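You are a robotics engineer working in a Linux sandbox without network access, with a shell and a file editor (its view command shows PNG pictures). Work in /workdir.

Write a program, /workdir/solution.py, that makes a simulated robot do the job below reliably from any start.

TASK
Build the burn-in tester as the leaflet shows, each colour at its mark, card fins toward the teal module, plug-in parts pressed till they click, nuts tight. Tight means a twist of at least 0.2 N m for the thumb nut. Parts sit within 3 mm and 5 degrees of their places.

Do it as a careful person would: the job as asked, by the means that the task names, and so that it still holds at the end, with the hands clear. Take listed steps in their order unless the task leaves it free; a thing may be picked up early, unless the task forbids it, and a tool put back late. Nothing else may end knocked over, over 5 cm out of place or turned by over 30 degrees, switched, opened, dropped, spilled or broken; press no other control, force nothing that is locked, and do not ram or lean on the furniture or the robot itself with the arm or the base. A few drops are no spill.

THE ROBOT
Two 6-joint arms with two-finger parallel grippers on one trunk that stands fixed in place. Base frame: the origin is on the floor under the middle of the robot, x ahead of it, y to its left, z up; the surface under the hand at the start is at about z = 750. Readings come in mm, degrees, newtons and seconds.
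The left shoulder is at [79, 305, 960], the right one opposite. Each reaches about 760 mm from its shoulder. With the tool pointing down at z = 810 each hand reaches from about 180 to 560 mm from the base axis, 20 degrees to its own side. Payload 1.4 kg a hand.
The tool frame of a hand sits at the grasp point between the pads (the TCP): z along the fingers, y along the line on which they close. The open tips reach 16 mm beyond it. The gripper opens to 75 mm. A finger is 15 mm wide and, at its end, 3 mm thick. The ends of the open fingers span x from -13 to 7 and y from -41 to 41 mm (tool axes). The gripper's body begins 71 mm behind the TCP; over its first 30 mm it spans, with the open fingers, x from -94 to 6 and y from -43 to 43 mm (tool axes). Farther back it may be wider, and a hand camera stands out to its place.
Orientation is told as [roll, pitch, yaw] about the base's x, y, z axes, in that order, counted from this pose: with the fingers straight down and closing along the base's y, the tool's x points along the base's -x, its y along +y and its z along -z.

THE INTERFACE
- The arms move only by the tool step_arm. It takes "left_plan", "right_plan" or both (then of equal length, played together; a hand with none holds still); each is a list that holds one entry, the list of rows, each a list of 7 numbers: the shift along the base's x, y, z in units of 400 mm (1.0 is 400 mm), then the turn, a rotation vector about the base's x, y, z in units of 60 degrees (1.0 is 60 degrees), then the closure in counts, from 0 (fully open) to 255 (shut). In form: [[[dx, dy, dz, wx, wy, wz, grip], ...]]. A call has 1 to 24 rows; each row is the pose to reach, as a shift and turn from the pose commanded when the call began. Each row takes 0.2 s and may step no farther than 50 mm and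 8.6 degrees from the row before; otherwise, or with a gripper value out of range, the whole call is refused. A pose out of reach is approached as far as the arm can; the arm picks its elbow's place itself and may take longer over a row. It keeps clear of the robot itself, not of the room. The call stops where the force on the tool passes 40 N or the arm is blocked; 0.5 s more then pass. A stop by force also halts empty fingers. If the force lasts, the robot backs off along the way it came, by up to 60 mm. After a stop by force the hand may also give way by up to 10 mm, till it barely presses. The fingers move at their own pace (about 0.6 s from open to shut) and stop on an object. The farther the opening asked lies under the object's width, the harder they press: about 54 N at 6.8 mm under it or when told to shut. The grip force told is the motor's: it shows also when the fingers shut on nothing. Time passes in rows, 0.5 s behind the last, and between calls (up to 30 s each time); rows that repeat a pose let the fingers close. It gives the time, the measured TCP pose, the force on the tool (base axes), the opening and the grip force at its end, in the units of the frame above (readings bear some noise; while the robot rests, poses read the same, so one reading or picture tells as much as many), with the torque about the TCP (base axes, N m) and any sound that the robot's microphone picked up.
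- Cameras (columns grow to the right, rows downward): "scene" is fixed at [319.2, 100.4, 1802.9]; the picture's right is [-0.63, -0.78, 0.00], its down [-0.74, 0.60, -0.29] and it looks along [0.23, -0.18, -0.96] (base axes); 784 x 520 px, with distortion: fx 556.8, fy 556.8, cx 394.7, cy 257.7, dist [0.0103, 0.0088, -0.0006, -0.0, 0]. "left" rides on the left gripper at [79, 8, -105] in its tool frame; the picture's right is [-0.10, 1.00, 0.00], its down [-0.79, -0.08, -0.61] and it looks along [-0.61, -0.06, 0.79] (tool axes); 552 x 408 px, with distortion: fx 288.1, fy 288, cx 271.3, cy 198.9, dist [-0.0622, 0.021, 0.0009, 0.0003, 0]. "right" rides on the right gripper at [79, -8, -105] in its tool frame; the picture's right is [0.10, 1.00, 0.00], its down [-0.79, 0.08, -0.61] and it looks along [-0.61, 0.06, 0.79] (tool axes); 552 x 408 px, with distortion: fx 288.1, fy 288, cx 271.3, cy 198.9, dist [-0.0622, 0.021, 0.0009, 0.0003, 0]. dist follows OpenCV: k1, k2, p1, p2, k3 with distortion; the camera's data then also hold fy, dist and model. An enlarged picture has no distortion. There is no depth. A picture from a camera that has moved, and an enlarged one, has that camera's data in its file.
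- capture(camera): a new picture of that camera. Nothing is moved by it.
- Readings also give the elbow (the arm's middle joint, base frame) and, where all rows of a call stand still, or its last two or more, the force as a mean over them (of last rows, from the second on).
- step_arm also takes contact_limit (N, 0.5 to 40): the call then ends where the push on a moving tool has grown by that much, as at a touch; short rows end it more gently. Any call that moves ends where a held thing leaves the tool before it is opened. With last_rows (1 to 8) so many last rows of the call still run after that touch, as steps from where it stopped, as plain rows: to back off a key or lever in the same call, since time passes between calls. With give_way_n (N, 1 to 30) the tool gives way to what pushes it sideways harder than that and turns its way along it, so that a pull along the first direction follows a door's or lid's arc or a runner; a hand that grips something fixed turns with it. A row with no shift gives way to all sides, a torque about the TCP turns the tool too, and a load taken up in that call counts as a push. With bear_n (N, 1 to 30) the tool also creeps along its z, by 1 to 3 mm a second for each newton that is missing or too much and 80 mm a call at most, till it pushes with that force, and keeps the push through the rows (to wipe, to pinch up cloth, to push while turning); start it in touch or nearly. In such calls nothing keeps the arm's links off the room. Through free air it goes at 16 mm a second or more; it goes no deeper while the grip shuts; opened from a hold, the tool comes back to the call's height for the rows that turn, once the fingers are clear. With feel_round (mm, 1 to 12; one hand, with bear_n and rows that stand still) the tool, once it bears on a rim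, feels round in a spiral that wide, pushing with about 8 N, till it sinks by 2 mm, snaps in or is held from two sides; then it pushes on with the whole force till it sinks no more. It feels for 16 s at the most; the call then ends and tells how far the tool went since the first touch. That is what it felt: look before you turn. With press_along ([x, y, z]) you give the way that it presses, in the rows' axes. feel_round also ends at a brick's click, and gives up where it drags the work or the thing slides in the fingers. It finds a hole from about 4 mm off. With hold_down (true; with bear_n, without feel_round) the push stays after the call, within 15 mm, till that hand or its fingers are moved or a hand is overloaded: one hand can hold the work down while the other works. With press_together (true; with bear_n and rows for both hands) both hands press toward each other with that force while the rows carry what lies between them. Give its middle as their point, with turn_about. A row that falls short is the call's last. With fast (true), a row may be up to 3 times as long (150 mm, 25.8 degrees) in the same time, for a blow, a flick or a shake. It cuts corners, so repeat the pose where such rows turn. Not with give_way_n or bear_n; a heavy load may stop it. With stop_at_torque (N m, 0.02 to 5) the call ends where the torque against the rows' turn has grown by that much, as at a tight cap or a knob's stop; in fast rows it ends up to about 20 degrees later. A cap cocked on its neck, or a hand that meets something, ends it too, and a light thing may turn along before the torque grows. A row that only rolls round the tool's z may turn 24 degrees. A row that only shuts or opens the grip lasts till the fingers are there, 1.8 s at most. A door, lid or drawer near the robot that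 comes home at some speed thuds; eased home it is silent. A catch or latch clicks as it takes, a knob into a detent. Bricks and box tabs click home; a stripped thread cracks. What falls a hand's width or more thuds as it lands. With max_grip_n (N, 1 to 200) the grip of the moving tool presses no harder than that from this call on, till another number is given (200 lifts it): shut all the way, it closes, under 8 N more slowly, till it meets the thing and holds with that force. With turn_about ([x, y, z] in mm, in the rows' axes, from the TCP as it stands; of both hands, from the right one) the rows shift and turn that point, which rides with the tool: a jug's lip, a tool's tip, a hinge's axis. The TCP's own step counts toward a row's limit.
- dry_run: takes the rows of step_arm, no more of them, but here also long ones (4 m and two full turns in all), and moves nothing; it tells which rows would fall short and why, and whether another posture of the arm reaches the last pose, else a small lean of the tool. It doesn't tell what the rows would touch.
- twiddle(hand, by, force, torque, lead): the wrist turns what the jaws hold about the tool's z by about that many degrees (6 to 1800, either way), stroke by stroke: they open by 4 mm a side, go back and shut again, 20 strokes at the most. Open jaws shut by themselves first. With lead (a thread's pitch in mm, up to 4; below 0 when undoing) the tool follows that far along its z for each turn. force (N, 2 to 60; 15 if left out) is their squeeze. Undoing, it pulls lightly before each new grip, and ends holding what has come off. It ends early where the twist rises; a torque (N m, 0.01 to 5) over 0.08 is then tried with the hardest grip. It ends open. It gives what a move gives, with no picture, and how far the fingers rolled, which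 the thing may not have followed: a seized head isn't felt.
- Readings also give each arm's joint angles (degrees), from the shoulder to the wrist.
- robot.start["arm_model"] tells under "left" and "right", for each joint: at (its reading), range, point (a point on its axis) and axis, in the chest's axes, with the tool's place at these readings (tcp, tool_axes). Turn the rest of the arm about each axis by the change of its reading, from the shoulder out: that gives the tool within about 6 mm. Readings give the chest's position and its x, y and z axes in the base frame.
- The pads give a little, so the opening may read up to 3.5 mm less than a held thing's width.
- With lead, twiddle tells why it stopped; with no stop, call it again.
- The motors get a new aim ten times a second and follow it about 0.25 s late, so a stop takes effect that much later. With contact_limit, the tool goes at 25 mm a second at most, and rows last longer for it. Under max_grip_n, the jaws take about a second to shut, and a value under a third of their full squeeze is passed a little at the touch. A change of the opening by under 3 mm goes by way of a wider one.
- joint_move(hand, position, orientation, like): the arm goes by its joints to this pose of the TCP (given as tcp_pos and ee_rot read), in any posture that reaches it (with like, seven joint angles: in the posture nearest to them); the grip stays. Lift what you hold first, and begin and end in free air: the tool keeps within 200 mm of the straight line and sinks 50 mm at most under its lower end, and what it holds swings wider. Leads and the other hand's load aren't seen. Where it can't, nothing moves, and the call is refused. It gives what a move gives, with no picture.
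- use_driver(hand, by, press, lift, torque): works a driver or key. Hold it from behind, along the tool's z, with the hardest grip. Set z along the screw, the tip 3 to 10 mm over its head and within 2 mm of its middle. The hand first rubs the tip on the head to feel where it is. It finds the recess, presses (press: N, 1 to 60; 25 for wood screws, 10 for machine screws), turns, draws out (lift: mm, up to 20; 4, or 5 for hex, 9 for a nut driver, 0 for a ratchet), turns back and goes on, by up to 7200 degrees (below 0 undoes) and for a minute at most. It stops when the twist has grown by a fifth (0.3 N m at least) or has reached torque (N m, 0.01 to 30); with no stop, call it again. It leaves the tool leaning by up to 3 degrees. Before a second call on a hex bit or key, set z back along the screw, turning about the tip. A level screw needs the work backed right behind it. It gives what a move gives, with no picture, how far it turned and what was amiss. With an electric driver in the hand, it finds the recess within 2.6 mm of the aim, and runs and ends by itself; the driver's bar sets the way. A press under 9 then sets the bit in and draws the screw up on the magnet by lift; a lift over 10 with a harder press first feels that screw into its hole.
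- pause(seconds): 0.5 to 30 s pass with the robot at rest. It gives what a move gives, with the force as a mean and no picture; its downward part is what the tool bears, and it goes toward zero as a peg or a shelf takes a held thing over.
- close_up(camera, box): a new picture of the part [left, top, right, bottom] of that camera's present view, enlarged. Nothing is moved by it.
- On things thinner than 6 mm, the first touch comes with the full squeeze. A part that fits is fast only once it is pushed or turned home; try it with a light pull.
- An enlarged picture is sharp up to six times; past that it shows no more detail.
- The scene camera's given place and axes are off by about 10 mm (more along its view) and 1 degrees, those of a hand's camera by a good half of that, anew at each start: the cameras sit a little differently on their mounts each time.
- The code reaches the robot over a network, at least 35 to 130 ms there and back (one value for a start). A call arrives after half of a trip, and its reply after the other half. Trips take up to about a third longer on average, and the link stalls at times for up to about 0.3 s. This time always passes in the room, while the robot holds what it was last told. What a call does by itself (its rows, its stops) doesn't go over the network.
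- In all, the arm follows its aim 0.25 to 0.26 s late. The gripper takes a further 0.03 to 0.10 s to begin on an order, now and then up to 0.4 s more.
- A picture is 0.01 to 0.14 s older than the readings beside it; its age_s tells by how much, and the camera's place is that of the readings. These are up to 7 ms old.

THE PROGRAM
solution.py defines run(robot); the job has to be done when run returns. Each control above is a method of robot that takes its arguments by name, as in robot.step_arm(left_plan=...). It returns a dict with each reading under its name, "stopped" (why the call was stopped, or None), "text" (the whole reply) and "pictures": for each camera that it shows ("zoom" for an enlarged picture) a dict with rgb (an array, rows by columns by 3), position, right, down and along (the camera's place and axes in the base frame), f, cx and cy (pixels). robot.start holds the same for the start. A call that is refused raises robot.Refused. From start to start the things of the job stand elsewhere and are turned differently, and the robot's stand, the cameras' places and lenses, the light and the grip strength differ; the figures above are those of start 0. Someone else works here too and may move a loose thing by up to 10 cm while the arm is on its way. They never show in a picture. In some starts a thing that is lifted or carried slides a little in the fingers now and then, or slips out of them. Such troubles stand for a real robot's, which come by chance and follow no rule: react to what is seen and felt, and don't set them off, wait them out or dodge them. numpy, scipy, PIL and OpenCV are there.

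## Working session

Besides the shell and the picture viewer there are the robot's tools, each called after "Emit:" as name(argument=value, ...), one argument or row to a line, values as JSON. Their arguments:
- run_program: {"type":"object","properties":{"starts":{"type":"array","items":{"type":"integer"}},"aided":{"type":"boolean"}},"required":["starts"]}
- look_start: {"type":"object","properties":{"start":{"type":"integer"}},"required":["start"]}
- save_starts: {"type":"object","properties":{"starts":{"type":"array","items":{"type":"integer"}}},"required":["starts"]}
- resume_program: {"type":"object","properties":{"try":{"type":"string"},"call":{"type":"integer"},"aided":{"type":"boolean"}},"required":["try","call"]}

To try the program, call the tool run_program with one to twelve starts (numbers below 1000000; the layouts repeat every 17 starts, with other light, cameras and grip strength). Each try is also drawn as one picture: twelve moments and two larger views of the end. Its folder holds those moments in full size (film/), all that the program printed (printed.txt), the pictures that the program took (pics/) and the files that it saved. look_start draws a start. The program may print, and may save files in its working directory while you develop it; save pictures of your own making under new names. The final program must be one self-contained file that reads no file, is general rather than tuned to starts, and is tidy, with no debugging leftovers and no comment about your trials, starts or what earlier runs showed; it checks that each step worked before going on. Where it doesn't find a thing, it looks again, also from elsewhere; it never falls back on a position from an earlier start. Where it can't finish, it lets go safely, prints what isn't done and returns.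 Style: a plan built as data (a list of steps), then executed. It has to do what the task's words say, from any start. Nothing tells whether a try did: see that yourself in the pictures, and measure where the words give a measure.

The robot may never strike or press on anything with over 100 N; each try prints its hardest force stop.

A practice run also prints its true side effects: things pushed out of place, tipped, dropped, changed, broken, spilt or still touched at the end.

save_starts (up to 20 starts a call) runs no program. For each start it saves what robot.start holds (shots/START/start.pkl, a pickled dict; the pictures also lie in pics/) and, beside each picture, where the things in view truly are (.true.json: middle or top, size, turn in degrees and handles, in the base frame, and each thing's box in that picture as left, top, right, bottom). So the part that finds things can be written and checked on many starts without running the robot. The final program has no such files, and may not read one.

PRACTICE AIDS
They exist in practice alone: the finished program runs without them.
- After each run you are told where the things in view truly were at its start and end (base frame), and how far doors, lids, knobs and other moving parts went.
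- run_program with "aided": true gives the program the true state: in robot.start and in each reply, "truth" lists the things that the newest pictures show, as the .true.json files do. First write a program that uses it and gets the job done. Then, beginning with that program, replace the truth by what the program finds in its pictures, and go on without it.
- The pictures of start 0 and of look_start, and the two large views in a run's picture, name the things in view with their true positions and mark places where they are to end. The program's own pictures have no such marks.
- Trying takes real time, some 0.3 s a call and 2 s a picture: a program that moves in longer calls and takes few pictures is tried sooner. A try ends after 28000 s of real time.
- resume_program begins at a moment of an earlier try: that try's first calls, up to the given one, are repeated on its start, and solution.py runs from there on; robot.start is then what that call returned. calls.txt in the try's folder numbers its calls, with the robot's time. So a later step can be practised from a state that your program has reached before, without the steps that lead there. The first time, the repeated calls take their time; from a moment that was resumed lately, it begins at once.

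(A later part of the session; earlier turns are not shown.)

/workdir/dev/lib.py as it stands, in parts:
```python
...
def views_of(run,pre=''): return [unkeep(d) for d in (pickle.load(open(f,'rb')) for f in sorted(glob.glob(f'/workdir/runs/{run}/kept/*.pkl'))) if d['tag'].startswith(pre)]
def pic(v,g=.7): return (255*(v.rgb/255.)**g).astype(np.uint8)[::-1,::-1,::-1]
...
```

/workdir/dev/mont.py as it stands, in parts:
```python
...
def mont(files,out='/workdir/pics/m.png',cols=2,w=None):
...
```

```bash
cd /workdir; cat src/k_skills.py
```

```text
# ---------------------------------------------------------------- taking and moving things

RESTING = (4, 4, 1.2, 0.4, 0.4, 3)


def inspect(cell, arm, thing):
    """Measures a resting thing with the hand camera; its holder and its neighbours there follow."""
    lean = 2.0 if thing.kind in ('card', 'fuse') else 0.0
    for margin, doubt in ((16, 1), (45, 3)):
        view = arm.look(thing.corners(margin))
        covariance = scatter(np.multiply(RESTING, (doubt, doubt, 1, 1, 1, doubt))) + scatter((0, 0, 0, lean, lean / 2, 0), thing.pose)
        fit = search_shape([view], thing.shape, thing.pose, covariance, cell.bodies(thing))
        log('inspect', thing.name, arm.side, fit.share, fit.count, between(thing.pose, fit.pose))
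        keep('inspect ' + thing.name, view, arm, bodies=[(thing.shape, fit.pose)], guess=thing.pose, others=cell.bodies(thing))
        if fit.share > 0.45:
            place = upright(fit.pose, thing.grips[0].height)
            if thing.holder:
                cell.put(thing.holder, shifted(thing.holder.pose, place[:3, 3] - thing.pose[:3, 3]))
            cell.put(thing, place)
            return
    raise Trouble(f'the {thing.name} is not where it was')


def approach(cell, thing, grasp):
    """Brings the hand before the thing and measures it from there."""
    arm = grasp.arm
    cell.park(arm)
    arm.opening = grasp.opening
    arm.travel(thing.pose @ grasp.pose @ pose(-Z * STANDOFF))
    before = thing.pose
    inspect(cell, arm, thing)
    if norm(between(before, thing.pose) * (1, 1, 0, 0, 0, 1)) > 12:
        raise Trouble(f'the {thing.name} has moved')


def take_hold(cell, thing, grasp):
    arm = grasp.arm
    approach(cell, thing, grasp)
    goal = thing.pose @ grasp.pose
    for back in (30, 20):
        arm.move(goal @ pose(-Z * (back + 10)), goal @ pose(-Z * back), stride=12)
    arm.move(goal, stride=7, free=not grasp.cant)
    log(' at', between(goal, arm.pose), arm.force)
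    if norm(between(goal, arm.pose)[:3] * (1, 1, not grasp.cant)) > 1.5:
        arm.settle(goal, 8 * goal[:3, 2], 1.5, 2)
    arm.grip(0, max_grip_n=200)
    if 1 < arm.gap - grasp.width < 5:  # the fingertips have met the holder
        log(' too low', between(goal, arm.pose), arm.gap)
        arm.grip(grasp.opening)
        arm.settle(shifted(goal, Z * 2), -Z * 5, 1.5, 2)
        arm.grip(0)
    log(' gripped', between(goal, arm.pose), arm.gap)
    if not arm.grips(grasp.width):
        raise Trouble(f'the fingers missed the {thing.name}')


def withdraw(arm, opening):
    """Opens the fingers and draws the hand back along them."""
    arm.grip(min(OPEN, opening))
    arm.move(arm.pose @ pose(-Z * 20), arm.eased(arm.pose @ pose(-Z * STANDOFF), 10), stride=14)


def pick(cell, part, grasp):
    """Takes the part and lifts it clear."""
    arm = grasp.arm
    take_hold(cell, part, grasp)
    slide = (apply(inv(arm.pose) @ part.pose @ grasp.pose, PAD) - PAD) * (1, 0, 1)
    arm.held, arm.grasp = part, grasp
    arm.in_hand = arm.gripped = shifted(inv(grasp.pose), slide)
    part.pose, part.holder = None, None
    lifted = shifted(arm.pose, Z * 28)
    arm.move(lifted, stride=7, free=False)
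    if grasp.cant:  # such a grip is less sure, so the part is brought nearer before it goes higher
        arm.move(shifted(lifted, 70 * arm.inward(lifted)), stride=20)
    log(' lifted', arm.gap)
    check_held(arm)


def check_held(arm):
    if not arm.grips(arm.grasp.width):
        raise Trouble(f'the {arm.held.name} slipped out of the fingers')


def measure_held(cell, arm, view):
    """Finds how the part lies in the hand: as it was gripped or, if that fits far worse, as it has slid or turned."""
    part, pads, guess = arm.held, arm.pose @ pose(PAD), arm.pose @ arm.gripped
    best = Fit(guess)
    for slide, sag, turn, tries in ((0.7, 1.2, 0.4, 4), (2, 4, 0.4, 6), (2, 4, 6, 8)):
        covariance = scatter((slide, 0.3, slide, 0.6, turn, 0.6), guess, pads) + scatter((0, 0, sag, 0, 0, 0))
        fit = search_shape([view], part.shape, guess, covariance, cell.bodies(), 0.8, tries)
        log(' in hand' if slide < 1 else '  loose', fit.share, fit.count, between(arm.gripped, inv(arm.pose) @ fit.pose))
        if slide < 1 or (fit.share > 0.7 and fit.count > 1.3 * best.count):
            best = fit
        if best.share > (0.7 if slide < 1 else 0.5):
            break
    if best.share > 0.45:
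        arm.in_hand = inv(arm.pose) @ best.pose
        if norm(between(guess, best.pose)) > 5:
            arm.gripped = arm.in_hand


def let_go(arm, spare):
    """Releases the part where it is."""
    part, part.pose = arm.held, arm.pose @ arm.in_hand
    arm.held = None
    withdraw(arm, arm.grasp.width + spare)


def set_down(cell, arm, place):
    """Puts the part in the hand on the table."""
    part, grasp = arm.held, arm.grasp
    goal = place @ grasp.level
    arm.travel(shifted(goal, Z * 25))
    check_held(arm)
    arm.move(shifted(goal, Z * 8), shifted(goal, Z * 1), stride=5, free=False, force=-2 * Z)
    log(' set down', between(goal, arm.pose), arm.force, arm.gap)
    arm.relax()
    let_go(arm, grasp.opening - grasp.width)
    middle = apply(part.pose, Z * part.grips[0].height)
    part.pose = flat(*middle[:2], yaw_of(part.pose) * (part.kind != 'nut'))


def drag(cell, nut, grasp):
    """Slips one finger under the rim of a nut that is too far off to be gripped, pinches it and draws it nearer."""
    arm = grasp.arm
    approach(cell, nut, grasp)
    goal, inward = nut.pose @ grasp.pose, arm.inward(nut.pose)
    back = goal[:3, 2] * (-1, -1, 0) / norm(goal[:2, 2])
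    arm.move(shifted(goal, 26 * back + 14 * Z), stride=10)
    arm.settle(shifted(goal, 12 * back + 6 * Z), -8 * back - 4 * Z, 2)
    log(' over', between(goal, arm.pose))
    arm.move(shifted(goal, 10 * back), stride=3, free=False, force=-1.5 * Z)
    log(' touch', between(goal, arm.pose), arm.force)
    for beyond in (3, 5.5, 8, 10.5):
        play({arm: arm.commands([shifted(goal, -beyond * back)], 2, bearing=-1.5 * Z)})
        log(' under', between(goal, arm.pose), arm.force)
        if between(goal, arm.pose)[:3] @ back < -0.5:
            break
    arm.grip(0, max_grip_n=20)
    log(' pinched', between(goal, arm.pose), arm.force, arm.gap)
    if arm.gap < grasp.width - 3.5:
        raise Trouble('the fingers missed the nut')
    end = shifted(goal, DRAG * inward)
    arm.move(shifted(goal, 8 * Z), shifted(end, 8 * Z), shifted(end, 3 * Z), stride=5, free=False)
    log(' drawn', between(end, arm.pose), arm.force, arm.gap)
    arm.grip(grasp.opening + 4)
    arm.move(shifted(end, 12 * back + 2 * Z), stride=3, free=False)
    withdraw(arm, grasp.opening + 4)
    cell.put(nut, shifted(nut.pose, DRAG * inward))


def make_room(cell):
    """Slides the fuse strip aside, by no more than it takes, where it narrows the chassis' way too much."""
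    strip = cell.of_kind('fuse strip')[0]
    start, least = strip.pose, find_lane(cell)[0]
    outward = Y * np.sign(start[1, 3] - cell.chassis.pose[1, 3])
    options = []
    for shift in range(10, 36, 5) if least < 6 else ():
        cell.put(strip, shifted(start, shift * outward))
        options.append((min(find_lane(cell)[0], 10) - shift / 100, shift))
    cell.put(strip, start)
    room, shift = max(options, default=(least, 0))
    log('lane', least, room, shift)
    stations = [Station(start), Station(shifted(start, shift * outward))]
    grasp = room > least + 2 and best_grasp(grasps_of(strip, cell.arms.values()), stations, cell.obstacles(strip, *cell.contents(strip)))[1]
    if grasp:
        take_hold(cell, strip, grasp)
        before = grasp.arm.pose
        grasp.arm.move(shifted(before, shift * outward), stride=5, free=False)
        grasp.arm.relax()
        cell.put(strip, grasp.arm.pose @ inv(before) @ strip.pose)
        withdraw(grasp.arm, grasp.opening)


def haul(cell):
    """Takes the chassis by both posts and draws it along the lane."""
    chassis, holds = cell.chassis, {}
    for arm, (x, y) in zip((cell.arms['left'], cell.arms['right']), POSTS):
        tool = arm.eased(chassis.pose @ pose((x, y, 68), aim(-10 * np.sign(y), 30)))
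        holds[arm], arm.opening = inv(chassis.pose) @ tool, 40
        if norm(holds[arm][:2, 3] - (x, y)) > 1:
            raise Trouble('the chassis is out of reach')
        arm.travel(tool @ pose(-Z * 45))
    if not all([cell.sight_chassis(arm, arm.look()) for arm in holds]):
        raise Trouble('the chassis is not where it was')

    def lead(way, **options):
        return move_together({arm: [place @ hold for place in way] for arm, hold in holds.items()}, **options)

    def hands_off():
        return np.mean([between(chassis.pose @ hold, arm.pose)[:3] for arm, hold in holds.items()], axis=0) * (1, 1, 0)

    way = find_lane(cell)[1]
    lead([chassis.pose], stride=15)
    for arm in holds:
        arm.opening = 0
    lead([chassis.pose], free=False)
    log('gaps', [arm.gap for arm in holds], hands_off())
    if not all(arm.grips(11) for arm in holds):
        raise Trouble('the fingers missed the posts')
    cell.loosen_chassis(6, 2)
    cell.put(chassis, way[-1])
    if lead(way, free=False):
        log('lag', hands_off(), [arm.force for arm in holds])
        lead(steps(way[-1], shifted(way[-1], -hands_off()), 3), free=False)
    play({arm: steps(arm.command, arm.strained(arm.reading, np.zeros(3)), 3) for arm in holds})
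    cell.put(chassis, shifted(chassis.pose, hands_off()))
    for arm in holds:
        arm.opening = 40
    play({arm: [arm.command] for arm in holds})
    move_together({arm: [arm.pose @ pose(-Z * 45)] for arm in holds})
    if not all([cell.sight_chassis(arm, arm.look()) for arm in holds]):
        raise Trouble('the chassis did not follow')
    log('chassis', between(flat(0, 0), chassis.pose))


def draw_near(cell):
    """Brings the chassis to where both hands can work on it upright."""
    if cell.chassis.pose[0, 3] > WORK_X + 10:
        make_room(cell)
        haul(cell)
        survey(cell)
    if cell.chassis.pose[0, 3] > WORK_X + 10:
        raise Trouble('the chassis is still too far off')


def fetch(cell, kind, paint, seat):
    """Gets a part for the seat into a hand that can fit it, by way of a nearer place if need be."""
    parts = [part for part in cell.of_kind(kind) if part.holder is not cell.chassis and paint in (None, part.paint)]
    arms = turning_arms(cell, seat) if kind == 'nut' else list(cell.arms.values())
    for _ in range(4):
        goal = Station(cell.chassis.pose @ seat, parts[0].entry + 25, 7, PRESSES[-1] * (kind not in ('bar', 'nut')))
        cost, grasp, part = min(((*best_grasp(grasps_of(part, arms), [Station(part.pose), goal], cell.obstacles(part)), part)
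                                 for part in parts), key=itemgetter(0))
        if grasp:
            log('== ', part.name, grasp.arm.side, grasp.width, grasp.tilt, cost)
            pick(cell, part, grasp)
            return grasp.arm
        if kind in ('card', 'fuse'):
            break
        parts.sort(key=lambda part: min(norm(part.pose[:2, 3] - arm.chain.base) for arm in cell.arms.values()))
        _, grasp, place = plan_staging(cell, parts[0], arms, goal)
        if grasp:
            log('== stage', parts[0].name, grasp.arm.side, grasp.tilt, grasp.cant, between(flat(0, 0), place))
            pick(cell, parts[0], grasp)
            set_down(cell, grasp.arm, place)
            continue
        grasp = kind == 'nut' and plan_dragging(cell, parts[0])
        if not grasp:
            break
        log('== drag', parts[0].name, grasp.arm.side, grasp.cant)
        drag(cell, parts[0], grasp)
    raise Trouble(f'no hand can bring a {kind} to its seat')
```

```bash
cd /workdir; cat src/l_fit.py src/m_run.py
```

```text
# ---------------------------------------------------------------- fitting parts

STROKE = 96  # the wrist turns a nut from this far on one side of its middle to as far on the other
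LEAD = 0.66  # how far a nut comes down in one stroke
TIGHT = 0.38  # N m, with room for the friction in the reading


def offset_from(cell, arm, seat):
    """The twist from its seat to the part in the hand, in the chassis' axes."""
    return between(seat, inv(cell.chassis.pose) @ arm.pose @ arm.in_hand)


def over_seat(cell, arm, seat, height):
    """The tool's pose with the part in the hand so high over its seat."""
    return shifted(cell.chassis.pose @ seat @ inv(arm.in_hand), Z * height)


def view_held(cell, arm, seat, zoom):
    """One picture that shows how the part lies in the hand and where its seat is."""
    check_held(arm)
    part, guess = arm.held, arm.pose @ arm.in_hand
    view = arm.look(np.r_[apply(guess, part.shape.corners), apply(cell.chassis.pose @ seat, CUBE * (45, 45, 5))], zoom)
    measure_held(cell, arm, view)
    found = cell.sight_chassis(arm, view)
    keep('held ' + part.name, view, arm, bodies=[(part.shape, arm.pose @ arm.in_hand), cell.chassis.body], guess=guess, others=cell.bodies(cell.chassis))
    return found


def carry_over(cell, arm, seat):
    """Brings the part in the hand over its seat, with a look from afar first."""
    entry = arm.held.entry
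    over = over_seat(cell, arm, seat, entry) @ pose(turn=rot(Y * max(0, arm.grasp.tilt - 24)))
    arm.travel(arm.raised(shifted(over, -80 * over[:3, 2] * (1, 1, 0))))
    if not view_held(cell, arm, seat, 1.2):
        raise Trouble('the chassis is not where it was')
    arm.move(arm.raised(over_seat(cell, arm, seat, entry)), over_seat(cell, arm, seat, entry + 25), stride=25)


def likeliest(arm, missed):
    """Where a seat most likely is, given the offsets at which the part caught on its rim."""
    grid = np.mgrid[-4.8:4.9:0.4, -4.8:4.9:0.4, 0:1].reshape(3, -1).T
    depth = (arm.pose @ arm.camera)[:3, 2] * (1, 1, 0)
    chance = np.exp(-((grid ** 2).sum(1) - 0.55 * (grid @ depth / norm(depth)) ** 2) / 2.4)
    for miss in missed:
        chance *= 1 - 0.92 * np.exp(-(((grid - miss) ** 2).sum(1) / 1.1) ** 2)
    return grid[chance.argmax()]


def seek(cell, arm, seat, enter):
    """Tries the likeliest places round the seat in turn, till enter tells that the part has gone in."""
    carry_over(cell, arm, seat)
    entry, missed = arm.held.entry, []
    while len(missed) < 12:
        arm.move(over_seat(cell, arm, seat, entry + 16), over_seat(cell, arm, seat, entry + 11), stride=10)
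        view_held(cell, arm, seat, 2.2)
        wanted = likeliest(arm, missed)
        arm.settle(shifted(over_seat(cell, arm, seat, entry + 3), wanted), -Z * 6, 0.7)
        check_held(arm)
        aside = offset_from(cell, arm, seat)[:3] * (1, 1, 0)
        log(' settled', wanted, offset_from(cell, arm, seat))
        if enter(cell, arm, shifted(seat, aside)):
            log(' hops', len(missed))
            return
        missed.append(aside)
        arm.move(shifted(arm.pose, Z * (entry + 8 - offset_from(cell, arm, seat)[2])), stride=6, free=False)
    raise Trouble(f'the {arm.held.name} does not go in')


def lower(cell, arm, seat):
    """Lowers the part into its guides; false if it catches on their rim."""
    entry = arm.held.entry
    if entry > 10:
        arm.move(over_seat(cell, arm, seat, entry - 5), stride=3, free=False, force=-3 * Z)
        log(' in', offset_from(cell, arm, seat), arm.force)
        if offset_from(cell, arm, seat)[2] > entry - 4.5:
            return False
    arm.move(over_seat(cell, arm, seat, 0), stride=3, free=False)
    log(' down', offset_from(cell, arm, seat), arm.force, arm.clicks)
    return True


def plug_in(cell, arm, seat):
    """Lowers the part and presses it harder and harder; true once it clicks."""
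    clicks = arm.clicks
    if not lower(cell, arm, seat):
        return False
    start = arm.pose
    for force in PRESSES:
        if arm.clicks > clicks or not arm.push(-Z * force, start):
            break
        log(' press', offset_from(cell, arm, seat), arm.force, arm.clicks - clicks)
    arm.relax()
    cell.loosen_chassis(1.0, 0.3)
    return arm.clicks > clicks


def lay_on(cell, arm, seat):
    """Lowers the bar over the studs; true once it lies on the posts."""
    if not lower(cell, arm, seat):
        return False
    arm.push(-Z * 4)
    arm.relax()
    log(' laid', offset_from(cell, arm, seat))
    return offset_from(cell, arm, seat)[2] < 4


def stroke(cell, arm, seat, height, count=10):
    """The tool's poses through one stroke that turns a nut on its stud clockwise."""
    stud = cell.chassis.pose @ seat
    outward = stud[:2, 3] - arm.chain.base
    middle = np.degrees(np.arctan2(outward[1], outward[0]))
    nut = shifted(stud, Z * height)[:3, 3]
    hold = arm.in_hand[:3, 3] if arm.held else inv(Grasp(arm, KINDS['nut'].grips[0], 0, 0).pose)[:3, 3]
    return [pose(nut, aim(middle + yaw, 0)) @ pose(-hold) for yaw in np.linspace(STROKE, -STROKE, count + 1)]


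def turning_arms(cell, seat):
    """The arms that can turn a nut on this stud, or else the one that comes nearest to it."""
    rooms = {arm: min(map(arm.room, stroke(cell, arm, seat, 15)[1:-1])) for arm in cell.arms.values()}
    return [arm for arm, room in rooms.items() if room >= min(25, max(rooms.values()))]


def start_thread(cell, arm, seat):
    """Turns the nut on the stud's end under a light push; true if it then withstands a pull."""
    entry = arm.held.entry
    path = stroke(cell, arm, seat, entry - 1, 24)
    arm.move(path[0], stride=3, free=False, force=-2 * Z)
    log(' on', offset_from(cell, arm, seat))
    arm.roll(path[1:], 0, 7, -3 * Z)
    arm.relax()
    low = offset_from(cell, arm, seat)[2]
    arm.push(4 * Z)
    rise = offset_from(cell, arm, seat)[2] - low
    log(' turned', low, rise, arm.gap)
    arm.relax()
    check_held(arm)
    if rise < 4 and low < entry - 1:
        return True
    arm.move(shifted(arm.pose, Z * 12), stride=6, free=False)
    arm.roll(stroke(cell, arm, seat, entry + 12)[::-1], 0, 12)
    return False


def check_fitted(cell, arm, part):
    """Looks at the chassis and a part on it; gives how far the part is from its seat, or None if it is not seen."""
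    view = arm.look(part.corners(30), 2.2)
    cell.sight_chassis(arm, view)
    fit = search_shape([view], part.shape, part.pose, scatter((0.5, 0.5, 2, 2, 2, 1)), cell.bodies(part))
    log(' SEATED', part.name, fit.share, between(part.pose, fit.pose))
    keep('seated ' + part.name, view, arm, bodies=[(part.shape, fit.pose), cell.chassis.body], guess=part.pose, others=cell.bodies(cell.chassis, part))
    return between(part.pose, fit.pose) if fit.share > 0.35 else None


def fit_part(cell, kind, index):
    """Puts a part of the kind, and of the colour of the mark there, into its seat."""
    seat = pose(SEATS[kind][index])
    if kind == 'card' and cell.marks['module'][0] == 'teal':
        seat = turned(seat, 180)
    arm = next((arm for arm in cell.arms.values() if arm.held), None)
    arm = arm or fetch(cell, kind, cell.marks[kind][index] if kind in cell.marks else None, seat)
    part, goal = arm.held, seat
    if kind == 'nut':
        goal = turned(seat, yaw_of(inv(cell.chassis.pose) @ stroke(cell, arm, seat, 0)[0] @ arm.in_hand))
    seek(cell, arm, goal, {'bar': lay_on, 'nut': start_thread}.get(kind, plug_in))
    let_go(arm, 11 if kind in ('bar', 'nut') else 7)
    part.holder, part.slot = cell.chassis, seat
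    cell.put(cell.chassis, cell.chassis.pose)
    if kind != 'nut':
        check_fitted(cell, arm, part)
    report(cell, part)


def twist_home(arm):
    """Turns the gripped nut on in small steps with the hardest grip; true once it withstands the full twist."""
    arm.grip(0, max_grip_n=200)
    for _ in range(12):
        log('  twist', yaw_of(arm.pose @ pose(turn=DOWN)), arm.torque, arm.force, arm.gap)
        if arm.torque[2] >= TIGHT or arm.room(arm.pose) < 16:
            break
        arm.twist(max(-0.4, arm.torque[2] - TIGHT - 0.06))
    tight = arm.torque[2] >= TIGHT
    arm.twist(arm.torque[2])
    log('  eased', yaw_of(arm.pose @ pose(turn=DOWN)), arm.torque, arm.force, arm.gap, say(arm))
    return tight


def tighten(cell, index):
    """Runs a nut that has caught its thread down, stroke by stroke, and tightens it."""
    seat = pose(SEATS['nut'][index])
    nut = min(cell.contents(cell.chassis), key=lambda part: norm(part.slot - seat))
    arm = min(turning_arms(cell, seat), key=lambda arm: norm(between(arm.pose, nut.pose)[:3]))
    cell.park(arm)
    arm.opening = 35
    arm.travel(arm.eased(stroke(cell, arm, seat, 35)[0]))
    if not cell.sight_chassis(arm, arm.look()):
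        raise Trouble('the chassis is not where it was')
    arm.move(stroke(cell, arm, seat, 20)[0], stride=12)
    arm.settle(stroke(cell, arm, seat, 1)[0], -Z * 8, 1.2)
    for count in range(16):
        path = stroke(cell, arm, seat, 0.5)
        nut.strokes += 1
        free = arm.roll(path[1:], 0, 20 if nut.strokes < 9 else 6, max_grip_n=18, stop_at_torque=0.17)
        log(' stroke', count, between(path[-1], arm.pose), arm.gap, arm.stopped)
        if not arm.grips(24.5):
            raise Trouble('the fingers missed the nut')
        if not free and twist_home(arm):
            break
        done = np.argmin([norm(between(tool, arm.pose)) for tool in path])
        arm.roll(path[max(done - 1, 0)::-1], 35, 20)
    else:
        raise Trouble('the nut does not get tight')
    withdraw(arm, 40)
    cell.loosen_chassis(2, 1)
    check_fitted(cell, arm, nut)


# ---------------------------------------------------------------- the plan

ATTEMPTS = 5
Step = namedtuple('Step', 'title action arguments needs_survey', defaults=((), True))


def make_plan():
    plan = [Step('find the chassis and read its marks', find_chassis, (), False),
            Step('find the edges of the bench', measure_bench, (), False),
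            Step('find the parts', survey, (), False),
            Step('draw the chassis within reach', draw_near)]
    for kind, seats in SEATS.items():
        for index in reversed(range(len(seats))):
            name = f'{kind} {index + 1} of {len(seats)}'
            plan.append(Step('fit ' + name, fit_part, (kind, index)))
            if kind == 'nut':
                plan.append(Step('tighten ' + name, tighten, (index,)))
    return plan + [Step('take the hands away', Cell.park, (), False)]


def clear_hands(cell):
    """Takes both hands off the work; a part that is still gripped stays in its hand."""
    for arm in cell.arms.values():
        arm.relax()
        if arm.held and not arm.grips(arm.grasp.width):
            arm.held = None
        if arm.held:
            arm.move(shifted(arm.pose, Z * 30), stride=7, free=False)
        elif norm(between(arm.pose, PARKED[arm.side])[:3]) > 50:
            withdraw(arm, arm.opening or arm.gap + 10)


def carry_out(cell, step):
    """Does a step, and after trouble looks round and tries it again; true if it got done."""
    for attempt in range(ATTEMPTS):
        try:
            if attempt:
                clear_hands(cell)
                if step.needs_survey:
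                    survey(cell)
            step.action(cell, *step.arguments)
            return True
        except (Trouble, cell.robot.Refused) as trouble:
            print(f'{step.title}: {trouble}')
            log('TROUBLE', step.title, trouble)
    return False


def give_up(cell):
    """Lays down what a hand still holds and takes the hands away."""
    try:
        clear_hands(cell)
        for arm in cell.arms.values():
            if arm.held:
                places = (place for places in free_spots(cell, arm.held, arm.chain.base + (320, 0)) for place in places)
                place = next((place for place in places if arm.room(place @ arm.grasp.level) > 20), None)
                if place is not None:
                    set_down(cell, arm, place)
        cell.park()
    except (Trouble, cell.robot.Refused) as trouble:
        print(f'while taking the hands away: {trouble}')


def run(robot):
    cell, plan = Cell(robot), make_plan()
    for number, step in enumerate(plan):
        if not carry_out(cell, step):
            give_up(cell)
            print('Not done: ' + '; '.join(step.title for step in plan[number:]))
            return
    print('The tester is built.')
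```

```bash
cd /workdir; ls dev; cat dev/h.py; cat dev/feas.py; cat dev/ed.py dev/devbuild.py dev/build.py; cat dev/lib.py
```

```text
__pycache__
board.pkl
boardpar.pkl
build.py
devbuild.py
devlog.py
e.py
ed.py
feas.py
fitboard.py
fitnut.py
fitparts.py
h.py
held.py
layouts.pkl
lib.py
mont.py
nr.py
py
show.py
slides.py
st1.py
stats.py
stiff.py
sv2.py
sv3.py
t1.py
t2.py
t3.py
top.py
w1.py
from lib import *
import lib,os,re
class Proxy:
    """counts calls, writes every call to trace.txt"""
    def __init__(s,robot,n=0): s.r=robot;s.n=n;s.start=robot.start;s.Refused=robot.Refused;s.f=open('trace.txt','w');s.last=robot.start;s.truth=robot.start.get('truth')
    def __getattr__(s,name):
        if name.startswith('__'): raise AttributeError(name)
        def call(**kw):
            s.n+=1
            o={k:(v if not k.endswith('_plan') else '%d rows to %s'%(len(v[0]),np.round(np.array(v[0][-1])*(400,400,400,60,60,60,1),1).tolist())) for k,v in kw.items()}
            try: r=getattr(s.r,name)(**kw)
            except Exception as e: s.f.write('%d %s %s REFUSED %s\n'%(s.n,name,o,e));s.f.flush();raise
            t=' | '.join(l for l in r.get('text','').split('\n') if not re.match(r'(left_|right_|chest|time|truth|left joints|right joints|stops so far)',l) and 'centre' not in l)
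            h='left' if 'left_plan' in kw or kw.get('hand')=='left' else 'right'
            if h+'_tcp_pos' in r and name not in('capture','close_up'): t='t%.1f %s %s F%s T%s g%s/%s '%(r['time'],r[h+'_tcp_pos'],r[h+'_ee_rot'],r[h+'_contact_force'],r[h+'_torque'],r[h+'_finger_gap'],r[h+'_finger_force'])+t;s.last=r
            else: t=''
            if r.get('truth'): s.truth=r['truth']
            s.f.write('%d %s %s -> %s\n'%(s.n,name,o,t[:700]));s.f.flush();return r
        return call
    def __reduce__(s): return (int,(s.n,))
def checkpoint(c,name):
    pickle.dump(c,open('ck_%s.pkl'%name,'wb'));log('CHECKPOINT',name,c.robot.n)
def restore(robot,run,name):
    c=pickle.load(open('/workdir/runs/%s/ck_%s.pkl'%(run,name),'rb'));c.robot=Proxy(robot,c.robot)
    for a in c.arms.values(): a.robot=c.robot
    for p,q in zip(c.things,make_kit()):
        for k in('grips','entry','turns','tilts','cue'): setattr(p,k,getattr(q,k))
    return c
def go(c,first=0,last=99,skip=()):
    plan=make_plan()[:last];bad=0
    for n,step in list(enumerate(plan))[first:]:
        if n in skip: continue
        log('#### STEP',n,step.title);checkpoint(c,str(n))
        if not carry_out(c,step):
            checkpoint(c,'fail%d'%n);give_up(c);print('NOT DONE',n,step.title);bad+=1
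            if bad>1 or n<4: return
    print('done')
class Dropper(Proxy):
    """practice only: opens the fingers for a moment after so many rows"""
    side=None
    def step_arm(s,**kw):
        k=s.side and s.side+'_plan'
        if k in kw:
            rows=[list(r) for r in kw[k][0]]
            if s.rows<len(rows):
                i=s.rows;rows=rows[:i+3]+[list(rows[min(i+2,len(rows)-1)]) for _ in range(4)];rows=rows[:24]
                for r in rows[i:i+2]: r[6]=s.open
                s.side=None;log('DROP at row',i);r=dict(Proxy.__getattr__(s,'step_arm')(**{**kw,k:[rows]}))
                s.cell.arms[k[:-5]].take(r);r['stopped']='the held thing left the tool';return r
            s.rows-=len(rows)
        return Proxy.__getattr__(s,'step_arm')(**kw)
def arm_drop(c,arm,rows): r=c.robot;r.cell=c;r.side=arm.side;r.rows=rows;r.open=255*(1-min(75,arm.gap+9)/75)
from lib import *
LAY=pickle.load(open('/workdir/dev/layouts.pkl','rb'))
def world(s):
    st=pickle.load(open(f'/workdir/shots/{s}/start.pkl','rb'))
    class R: start=st
    c=Cell(R);L=LAY[s];c.chassis.pose=L['chassis'];c.scene.pose=L['camera']
    name={'retaining bar':'bar','fan cartridge':'fan','plug-in relay':'relay','power module':'grey module','network module':'teal module'}
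    for t in L['things']:
        n=name.get(t['name']) or t['name'].split()[0]+' '+t['name'].split()[-1]
        q=[p for p in c.things if p.name==n and p.pose is None]
        if q: q[0].pose=flat(*t['centre'][:2],t['yaw']+90,t['foot_top_z'][0])
    for p,n in zip(c.of_kind('nut'),L['nuts']): p.pose=flat(*n[:2])
    K=lambda k:[p for p in c.of_kind(k) if p.pose is not None]
    def mid(ps): return flat(*np.mean([p.pose[:2,3] for p in ps],0),yaw_of(ps[0].pose))
    H=c.things[1:5];P=[mid(K('card')),mid(K('fan')),mid([p for p in K('fuse') if p.paint=='purple'])@pose((0,18,0)),mid(K('bar'))]
    for p in c.of_kind('card'): p.slot=pose((0,64-32*('green','orange','red','white','yellow').index(p.paint),4))
    for p,k in zip(c.of_kind('fuse'),(1,0,2,4,3)): p.slot=pose((0,72-36*k,4))
    for h,p in zip(H,P): c.put(h,p)
    c.arms['right'].wall=-535 if s==0 else -585;c.front=260 if s==0 else 213;c.walls=[(Shape([box('grey',(0,1000),(-300,0),(0,500))],100),flat(0,-535 if s==0 else -585))]
    return c
def simulate(s):
    c=world(s);out=[];t=time.time();room,way=find_lane(c);out.append('lane %d -> y%d'%(room,way[-1][1,3]));c.put(c.chassis,way[-1]);A=list(c.arms.values())
    f=lambda g:'%s%d/%d%s'%(g.arm.side[0],g.width,g.tilt,'c%d'%g.cant if g.cant else '')
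    for kind,seats in SEATS.items():
      for i in reversed(range(len(seats))):
        seat=pose(seats[i]);parts=[p for p in c.of_kind(kind) if p.holder is not c.chassis and(kind not in c.marks or p.paint==c.marks[kind][i])];arms=turning_arms(c,seat) if kind=='nut' else A;o=kind[:2]+':'
        for _ in range(4):
            goal=Station(c.chassis.pose@seat,parts[0].entry+25,7,21*(kind not in('bar','nut')))
            cost,g,p=min(((*best_grasp(grasps_of(p,arms),[Station(p.pose),goal],c.obstacles(p)),p) for p in parts),key=itemgetter(0))
            if g: o+=f(g)+"$%d"%cost;break
            parts.sort(key=lambda part:min(norm(part.pose[:2,3]-arm.chain.base) for arm in A));p=parts[0]
            sc,g,place=plan_staging(c,p,arms,goal)
            if g: o+="["+f(g)+"@%d,%d $%d]"%(*place[:2,3],sc);p.pose=flat(*place[:2,3],yaw_of(place)*(kind!='nut'));p.holder=None;continue
            g=plan_dragging(c,p)
            if not g: o+='FAIL';break
            o+='{'+f(g)+'}';d=np.r_[g.arm.chain.base-p.pose[:2,3],0];p.pose=shifted(p.pose,55*d/norm(d))
        p.holder,p.slot=c.chassis,seat;c.put(c.chassis,c.chassis.pose)
        if kind not in('card','fuse') or '[' in o or 'F' in o or '{' in o: out.append(o)
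    print(s,' '.join(out),'%.0fs'%(time.time()-t),flush=True)
if __name__=='__main__':
    for s in map(int,sys.argv[1:]): simulate(s)
def sub(f,a,b,n=1):
    f='/workdir/src/'+[x for x in __import__('os').listdir('/workdir/src') if x.startswith(f+'_')][0]
    s=open(f).read();assert s.count(a)==n,(f,a,s.count(a));open(f,'w').write(s.replace(a,b))
"""self-contained build with logging; optional argument: file with another run()"""
import glob,sys,re
src=''.join(open(f).read() for f in sorted(glob.glob('/workdir/src/*.py')))
lib=open('/workdir/dev/lib.py').read();h=open('/workdir/dev/h.py').read()
out=src+'\nimport os,re,pickle,sys,types\n'+open('/workdir/dev/devlog.py').read()+lib[lib.index('KEPT=[]'):lib.index('def dump')]+"def quiet(): _LOG[0]=open('log.txt','w')\n"
out+=h[h.index('class Proxy'):h.index('def checkpoint')]+'''
def checkpoint(c,name):
    m=sys.modules.setdefault('lib',types.ModuleType('lib'))
    for k,v in list(globals().items()):
        if isinstance(v,type) and v.__module__==__name__: v.__module__='lib';setattr(m,k,v)
    try: pickle.dump(c,open('ck_%s.pkl'%name,'wb'))
    except Exception as e: log('no checkpoint',e)
    log('CHECKPOINT',name,c.robot.n)
'''+h[h.index('def go('):]+'ATTEMPTS=4\ndef run(robot): quiet();go(Cell(Proxy(robot)))\n'
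open('/workdir/solution.py','w').write(out)
"""concatenates src into one file without the development calls"""
import ast,glob,sys
src=''.join(open(f).read() for f in sorted(glob.glob('/workdir/src/*.py')))
drop=set()
for n in ast.walk(ast.parse(src)):
    if isinstance(n,ast.Expr) and isinstance(n.value,ast.Call) and getattr(n.value.func,'id','') in('log','keep','report'):
        drop|=set(range(n.lineno,n.end_lineno+1))
out=''.join(l for i,l in enumerate(src.splitlines(True),1) if i not in drop)
while '\n\n\n\n' in out: out=out.replace('\n\n\n\n','\n\n\n')
ast.parse(out);open(sys.argv[1] if len(sys.argv)>1 else '/workdir/solution.py','w').write(out);print(len(out.splitlines()),'lines')
import os,glob,sys,pickle,time
for _f in sorted(glob.glob('/workdir/src/*.py')): exec(compile(open(_f).read(),_f,'exec'))
exec(open('/workdir/dev/devlog.py').read())
np.set_printoptions(precision=2,suppress=True,linewidth=200)
from mont import mont
def load(s,run='006'): return pickle.load(open(f'/workdir/runs/{run}_start{s}/log.pkl','rb'))['log']
def draw(view,bodies,scale=1,gamma=.7,im=None,flip=False,crop=None):
    im=cv2.resize((255*(view.rgb/255.)**gamma).astype(np.uint8)[...,::-1],None,fx=scale,fy=scale,interpolation=cv2.INTER_CUBIC)
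    for k,(s,p) in enumerate(bodies):
        e=Edges(view,s,p,[b for j,b in enumerate(bodies) if j!=k],limit=9000)
        if not e.count: continue
        px,n=e.locate(p)
        for q,nn,pa in zip(px,n,e.painted):
            t=nn[::-1]*(1,-1);c=(q+.5)*scale-.5
            cv2.line(im,tuple(((c-t*1.2)*16).astype(int)),tuple(((c+t*1.2)*16).astype(int)),(0,0,255) if pa else (255,255,0),1,cv2.LINE_AA,4)
    if crop is not None: im=im[int(crop[1]*scale):int(crop[3]*scale),int(crop[0]*scale):int(crop[2]*scale)]
    return cv2.rotate(im,cv2.ROTATE_180) if flip else im
def tune(make,par,data,free=None,iters=3,fixed=(),spread=(20,20,20,4,4,4),reach=3,pw=.3):
    """data: list of [view,pose,others]; bundle-adjusts shape parameters"""
    par=dict(par);names=[k for k in (free or par) if k not in fixed]
    for it in range(iters):
        S=make(par);alts=[]
        for k in names:
            q=dict(par);q[k]+=1e-3;alts.append(make(q))
        H=np.eye(len(names)+1)*pw;g=np.zeros(len(names)+1);rs=[]
        for d in data:
            v,p=d[0],d[1];oth=d[2] if len(d)>2 else ()
            sp=d[3] if len(d)>3 else spread
            f=fit_shape([v],S,p,sp,oth,reaches=(3,2,2));p=d[1]=f.pose
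            e=Edges(v,S,p,oth,limit=9000)
            if e.count<8: continue
            e.learn_colours(p);px,n,off,w=e.measure(p,reach);Jp=e.slopes(p,n)
            eye=apply(inv(p),v.pose[:3,3]);base=S.outline(eye)[0];cols=[]
            for a in alts:
                o=a.outline(eye)[0]
                cols.append((((o-base)[e.index]@p[:3,:3].T)*Jp[:,:3]).sum(1)/1e-3 if len(o)==len(base) else np.zeros(e.count))
            Jq=np.array(cols+[np.sign(e.step.sum(1))*0]).T
            w=w/(1+(off/1.)**2);rs.append(np.sqrt((w*off**2).sum()/w.sum()))
            A=Jp.T@(Jp*w[:,None])+np.diag(1/np.maximum(sp,1e-3)**2);B=Jq.T@(Jp*w[:,None])
            H+=Jq.T@(Jq*w[:,None])-B@np.linalg.solve(A,B.T);g+=Jq.T@(w*off)-B@np.linalg.solve(A,Jp.T@(w*off))
        x=np.linalg.solve(H,g)
        for k,dx in zip(names,x): par[k]+=float(np.clip(dx*1.3,-.8,.8))
    print('rms',np.round(rs,2));print({k:round(v,2) for k,v in par.items()})
    return par
def tool_of(r,h): return pose(r[h+'_tcp_pos'],Rotation.from_euler('xyz',r[h+'_ee_rot'],degrees=True).as_matrix()@DOWN)
KEPT=[]
def keep(tag,view,arm=None,**kw):
    os.makedirs('kept',exist_ok=True)
    KEPT.append(dict(tag=tag,rgb=view.rgb,f=view.f,centre=view.centre,pose=view.pose.copy(),blind=view.blind,tool=arm and arm.pose,side=arm and arm.side,gap=arm and arm.gap,**kw));pickle.dump(KEPT[-1],open('kept/%03d.pkl'%(len(KEPT)-1),'wb'));KEPT[-1]=None;return view
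def dump(**kw): pickle.dump(dict(log=KEPT,**kw),open('log.pkl','wb'))
def unkeep(d):
    p=d['pose'];v=View(dict(rgb=d['rgb'],f=d['f'],cx=d['centre'][0],cy=d['centre'][1],position=p[:3,3],right=p[:3,0],down=p[:3,1],along=p[:3,2]));v.blind=d['blind'];v.d=d;v.tag=d['tag'];return v
def views_of(run,pre=''): return [unkeep(d) for d in (pickle.load(open(f,'rb')) for f in sorted(glob.glob(f'/workdir/runs/{run}/kept/*.pkl'))) if d['tag'].startswith(pre)]
def pic(v,g=.7): return (255*(v.rgb/255.)**g).astype(np.uint8)[::-1,::-1,::-1]
def quiet(): _LOG[0]=open('log.txt','w')
def truth_things(r):
    out=[]
    for t in r['truth']:
        n=t['name'];c=t['centre'];p=flat(c[0],c[1],t['yaw']+90,t['foot_top_z'][0]);w=n.split()[0]
        s={'retaining':bar_shape,'fan':fan_shape,'plug-in':relay_shape,'network':lambda:module_shape('teal'),'power':lambda:module_shape('grey')}.get(w)
        s=s() if s else card_shape(w) if 'card' in n else fuse_shape(w) if 'fuse' in n else None
        if s: out.append(Thing(n,s,p))
    return out
def tune2(make,par,data,fixed=(),reaches=(10,8,6,5,4,3,3,2),pw=.15,cap=1.5):
    """data: [view,pose,others,spread,anchor]; priors stay anchored"""
    par=dict(par);names=[k for k in par if k not in fixed]
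    for reach in reaches:
        S=make(par);alts=[make({**par,k:par[k]+1e-3}) for k in names]
        H=np.eye(len(names))*pw;g=np.zeros(len(names));rs=[];back=[]
        for d in data:
            v,p,oth,sp,anchor=d;e=Edges(v,S,p,oth,limit=9000)
            if e.count<8: continue
            if reach<5: e.learn_colours(p)
            px,n,off,w=e.measure(p,reach);Jp=e.slopes(p,n)
            eye=apply(inv(p),v.pose[:3,3]);base=S.outline(eye)[0];cols=[]
            for a in alts:
                o=a.outline(eye)[0]
                cols.append((((o-base)[e.index]@p[:3,:3].T)*Jp[:,:3]).sum(1)/1e-3 if len(o)==len(base) else np.zeros(e.count))
            Jq=np.array(cols).T;w=w/(1+(off/(reach/2.5))**2);rs.append(np.sqrt((w*off**2).sum()/w.sum()));w=w/(1+w.sum()/100)
            P=np.diag(1/np.maximum(sp,1e-3)**2);A=Jp.T@(Jp*w[:,None])+P;B=Jq.T@(Jp*w[:,None]);b=Jp.T@(w*off)-P@between(anchor,p)
            H+=Jq.T@(Jq*w[:,None])-B@np.linalg.solve(A,B.T);g+=Jq.T@(w*off)-B@np.linalg.solve(A,b);back.append((d,A,B,b))
        x=np.clip(np.linalg.solve(H,g),-cap,cap)
        for k,dx in zip(names,x): par[k]+=float(dx)
        for d,A,B,b in back: d[1]=nudged(d[1],np.linalg.solve(A,b-B.T@x))
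    print('rms',np.round(rs,2));print({k:round(v,2) for k,v in par.items()})
    return par
```

```bash
cd /workdir; diff src_bak5/i_plan.py src/i_plan.py | grep '^<' | head -80; ls runs; ls runs/032_start18; cat solution.py
```

```text
<     """A pose of the tool in the part's frame."""
<     def __init__(self, arm, grip, turn, tilt, cant=0.0):
<         self.opening = min(OPEN, grip.width + grip.spare)
<         self.pose, self.level = (pose(Z * grip.height) @ pose(turn=rot(Z * (grip.yaw + turn)) @ rot(X * slope) @ aim(0, tilt))
<                                  @ pose(Z * (grip.depth - TIP)) for slope in (cant, 0))
<         self.cost = grip.cost + 0.5 * abs(tilt - 12) + abs(cant)
<     return [Grasp(arm, grip, turn + flip, tilt, cant) for arm in arms for grip in part.grips for turn in part.turns
<             for flip in (0, 180) for tilt in (part.tilts if exact else STEEP_TILTS)
<             for cant in grip.cants if not (exact and cant)]
<     room = arm.room(tool)
<             cost += crowding_cost(grasp.arm, tool, opening, bodies, -2.0 if grasp.cant else 0.3)
< def workable(grasps, station, bodies, count):
<     """The cheapest few grasps, unlike each other, that work at the station."""
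<     for _, grasp in rank(grasps, [station], bodies):
< def free_spots(cell, part, near):
<     """For each spot on the front of the bench, the nearest first, the part's poses that have room round them."""
<     low, high = part.shape.low[:2] - 28, part.shape.high[:2] + 28
<     footprint = np.mgrid[low[0]:high[0]:6j, low[1]:high[1]:12j, 10:11].reshape(3, -1).T
<         yield [place for place in places if apply(place, footprint)[:, 0].min() > cell.front + 15
< def plan_staging(cell, part, arms, goal):
<     """The cost, a grasp that takes the part, and a place to set it down from which one of the arms takes it to the goal."""
<     firsts = workable(grasps_of(part, cell.arms.values(), False), origin, bodies, 4)
<     seconds = workable(grasps_of(part, arms), goal, bodies, 8)
<         bases = [grasps[0].arm.chain.base for grasps in (firsts, seconds)]
<         least = best_grasp(firsts, [origin], bodies)[0] + best_grasp(seconds, [goal], bodies)[0]
<         for tried, places in enumerate(free_spots(cell, part, np.mean(bases, axis=0) * (0, 1) + (380, 0))):
<                     cost += best_grasp(seconds, [Station(place), goal], bodies)[0]
029_start18
029_start19
029_start20
029_start21
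029_start22
029_start23
030_start24
030_start25
030_start26
030_start27
030_start28
030_start29
030_start30
030_start31
030_start32
030_start33
030_start35
030_start37
031_start36
031_start38
031_start39
031_start40
031_start41
031_start42
031_start43
031_start44
031_start45
031_start46
031_start47
031_start48
032_start18
032_start19
032_start21
032_start22
032_start25
032_start28
calls.txt
ck_0.pkl
ck_1.pkl
ck_2.pkl
ck_3.pkl
film
film.png
kept
log.txt
pics
printed.txt
solution.py
trace.txt
import sys;sys.path.insert(0,'/workdir/dev')
from h import *
def run(robot):
    quiet();c=Cell(Dropper(robot));go(c,0,4)
    rng=np.random.default_rng(int(robot.start['right_tcp_pos'][0]*10))
    for kind,i in [('fan',0),('card',1),('fuse',0),('relay',0),('module',1),('nut',0),('fan',1),('relay',1),('module',0),('card',3),('fuse',1),('nut',1)]:
        seat=pose(SEATS[kind][i])
        try:
            arm=fetch(c,kind,c.marks[kind][i] if kind in c.marks else None,seat);part=arm.held
            arm_drop(c,arm,int(rng.integers(0,11)))
            try: carry_over(c,arm,seat)
            except Trouble as t: log('ok',t)
            at=arm.pose@arm.in_hand;c.robot.side=None;arm.held=None;arm.barred=[];c.things.remove(part);arm.grip(60)
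            info=dict(name=part.name,kind=kind,paint=part.paint,at=at,others=c.bodies())
            arm.travel(arm.eased(pose((*(at[:2,3]+20*arm.inward(at)[:2]),TABLE+130),arm.pose[:3,:3])))
            keep('hand',arm.look(),arm,truth=c.robot.truth,**info)
            c.park();keep('dropped',c.overview(),truth=c.robot.truth,**info)
            keep('near',c.overview(at[:3,3]*(1,1,0)+Z*TABLE+CUBE*(70,70,1)),**info)
        except (Trouble,robot.Refused) as t:
            log('TROUBLE',kind,t)
            for a in c.arms.values(): a.held=None
            clear_hands(c)
```

```bash
cd /workdir; ls -lt dev | head -8; cat dev/t1.py; echo ----; cat dev/t2.py; echo ----; cat dev/t3.py; echo ---; cat dev/devlog.py; diff src_bak5/g_parts.py src/g_parts.py | grep '^<'
```

```text
total 138340
-rw-r--r-- 1 agent agent     11956 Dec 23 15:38 e.py
drwxr-xr-x 2 agent agent      4096 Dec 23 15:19 __pycache__
-rw-r--r-- 1 agent agent      3060 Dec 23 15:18 h.py
-rw-r--r-- 1 agent agent       509 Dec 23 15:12 w1.py
-rw-r--r-- 1 agent agent       569 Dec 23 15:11 slides.py
-rw-r--r-- 1 agent agent       978 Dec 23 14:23 devbuild.py
-rw-r--r-- 1 agent agent      3016 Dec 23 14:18 feas.py
from feas import *
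for s,kind in((3,'fan'),(10,'fan'),(5,'nut'),(3,'nut')):
    c=world(s);c.put(c.chassis,find_lane(c)[1][-1]);A=list(c.arms.values())
    for p in c.of_kind(kind):
        print(s,between(flat(0,0),p.pose),[round(norm(p.pose[:2,3]-a.chain.base)) for a in A])
        n=0
        for g in sorted(grasps_of(p,A,False),key=lambda g:g.cost):
            t=p.pose@g.pose
            if reach_cost(g.arm,t,25)<np.inf:
                P=gripper_points(g.opening,g.arm.camera);B=c.obstacles(p);tips=P[:,2]>-12
                print('   ',g.arm.side,g.width,g.tilt,g.cant,'room %.0f tips %.1f body %.1f back %.1f fore %.1f'%(g.arm.room(t),clearance(apply(t,P[tips]),B),clearance(apply(t,P[~tips]),B),clearance(apply(t@pose(-Z*55),P),B),clearance(g.arm.forearm(t),B)));n+=1
                if n>4: break
----
from h import *
ims=[]
for s in(0,17,34): ims+=[np.rot90(pic(v)).copy() for v in views_of('028_start%d'%s,'pinch')]
mont(ims,cols=4,w=300)
----
from h import *
run=sys.argv[1];side=sys.argv[2];lo,hi=map(int,sys.argv[3:5]);c=pickle.load(open(f'/workdir/runs/{run}/ck_{sys.argv[5]}.pkl','rb'));a=c.arms[side];cmd=a.command;print('bias',a.bias,'off',a.errors[6:12],a.adrift)
for l in open(f'/workdir/runs/{run}/trace.txt'):
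    n=int(l.split()[0])
    if n<=c.robot or side+'_plan' not in l: continue
    d=np.array(eval(re.search(side+r"_plan': '\d+ rows to (\[.*?\])",l)[1]));p,r=map(eval,re.search(r't[\d.]+ (\[.*?\]) (\[.*?\])',l).groups())
    cmd=nudged(cmd,d[:6]);rd=pose(p,Rotation.from_euler('xyz',r,degrees=True).as_matrix()@DOWN)
    qa,ra=a.chain.inverse(cmd);qb,rb=a.chain.inverse(rd)
    if lo<=n<=hi: print(n,re.search(r'\d+ rows',l)[0],'room %.1f %.1f elbow %.1f'%(ra,rb,qa[2]),'dq',(qb-qa).round(1),between(cmd,rd).round(1))
    if 'stopped' in l: cmd=rd
---
import time as _time
_T0=_time.time()
def _fmt(a):
    if isinstance(a,np.ndarray): return '['+' '.join('%.1f'%v for v in a.ravel())+']'
    if isinstance(a,(float,np.floating)): return '%.2f'%a
    return str(a)
_LOG=[None]
def log(*a):
    s='%4.0f '%(_time.time()-_T0)+' '.join(map(_fmt,a))
    if _LOG[0] is None: print(s)
    else: _LOG[0].write(s+'\n');_LOG[0].flush()
def say(a):
    import re
    return ' | '.join(l for l in a.text.split('\n') if not re.match(r'(left_|right_|chest|time|truth|left joints|right joints|stops so far)',l) and 'centre' not in l)[:400]
def report(c,p):
    T=[t for t in getattr(c.robot,'truth',None) or [] if norm(np.array(t['centre'])-apply(p.pose,p.shape.middle))<22]
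    log(' RESULT',[{k:v for k,v in t.items() if k not in('box','size')} for t in T if p.kind in t['name']],apply(p.pose,p.shape.middle))
< # yaw of the closing line from the thing's y, height of the gripped point, width there, spare opening,
< # cost, how far the tips reach past the point, and by how much the closing line may slope
< Grip = namedtuple('Grip', 'yaw height width spare cost depth cants', defaults=(0, 8, (0,)))
< 
< # the colours by which a thing is spotted (None: its own), the width and height of that patch and its reach from the thing's middle
< Cue = namedtuple('Cue', 'looks width height slack')
< 
< # entry is how far above its seat a part first meets the chassis
< Kind = namedtuple('Kind', 'cue entry grips', defaults=(0, ()))
<     'chassis': Kind(Cue(['pcb'], 150, 14, 60)),
<     'card rack': Kind(Cue(['dark'], 60, 20, 70)),
<     'fan tray': Kind(Cue(['dark'], 45, 30, 70)),
<     'fuse strip': Kind(Cue(['dark'], 30, 5, 80), 0, [Grip(90, 9, 8.6, 14, 0, 4)]),
<     'bar rest': Kind(Cue(['dark', 'grey'], 30, 15, 80)),
<     'module': Kind(Cue(None, 24, 20, 14), 5.5, [Grip(0, 16, 30, 16), Grip(90, 16, 52, 14, 12)]),
<     'relay': Kind(Cue(None, 24, 28, 14), 5.5, [Grip(0, 22, 28, 16), Grip(90, 22, 21, 16)]),
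<     'fan': Kind(Cue(None, 30, 30, 30), 16, [Grip(0, 50, 60, 13), Grip(0, 57, 60, 13, 14), Grip(90, 50, 15, 16, 15)]),
<     'card': Kind(Cue(None, 14, 10, 40), 25.8, [Grip(0, 58, 11.7, 12), Grip(90, 62.5, 47.6, 12, 40)]),
<     'fuse': Kind(Cue(None, 10, 5, 14), 7.5, [Grip(90, 21, 5.1, 12), Grip(0, 21, 18.8, 10, 25)]),
<                                              Grip(90, 4.5, 23, 7, 40, 6.5, (-35, -31, -27, -24, 24, 27, 31, 35))]),
<     'nut': Kind(Cue(None, 24, 10, 14), 10.4, [Grip(0, 9, 24.5, 14, 0, 6, (0, -10, 10))])}
<         self.cue, self.entry, self.grips = KINDS[kind]
```

```bash
cd /workdir; cat > dev/w2.py <<'E'
from h import *
ims=[]
for s in (18,19,21):
    for v in views_of('032_start%d'%s,'near'):
        im=pic(v)[::-1,::-1].copy();cv2.putText(im,'%d %s'%(s,v.d['name']),(5,40),0,1.4,(0,0,255),3);ims.append(im)
print(len(ims));mont(ims,cols=7,w=220)
v=views_of('032_start18','dropped')[0];print([ (k,type(x)) for k,x in v.d.items()]);print(v.d['truth'][:2])
E
dev/py /workdir/dev/w2.py
```

```text
34
[('tag', <class 'str'>), ('rgb', <class 'numpy.ndarray'>), ('f', <class 'float'>), ('centre', <class 'numpy.ndarray'>), ('pose', <class 'numpy.ndarray'>), ('blind', <class 'numpy.ndarray'>), ('tool', <class 'NoneType'>), ('side', <class 'NoneType'>), ('gap', <class 'NoneType'>), ('truth', <class 'list'>), ('name', <class 'str'>), ('kind', <class 'str'>), ('paint', <class 'str'>), ('at', <class 'numpy.ndarray'>), ('others', <class 'list'>)]
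[{'name': 'retaining bar', 'centre': [644.0, -331.0, 766.0], 'size': [180.0, 22.0, 9.0], 'yaw': -100.0, 'tilt': 0, 'foot_top_z': [762.0, 771.0]}, {'name': 'fan cartridge', 'centre': [570.0, 243.0, 794.0], 'size': [60.0, 15.0, 60.0], 'yaw': -86.0, 'tilt': 0, 'foot_top_z': [764.0, 824.0]}]
```

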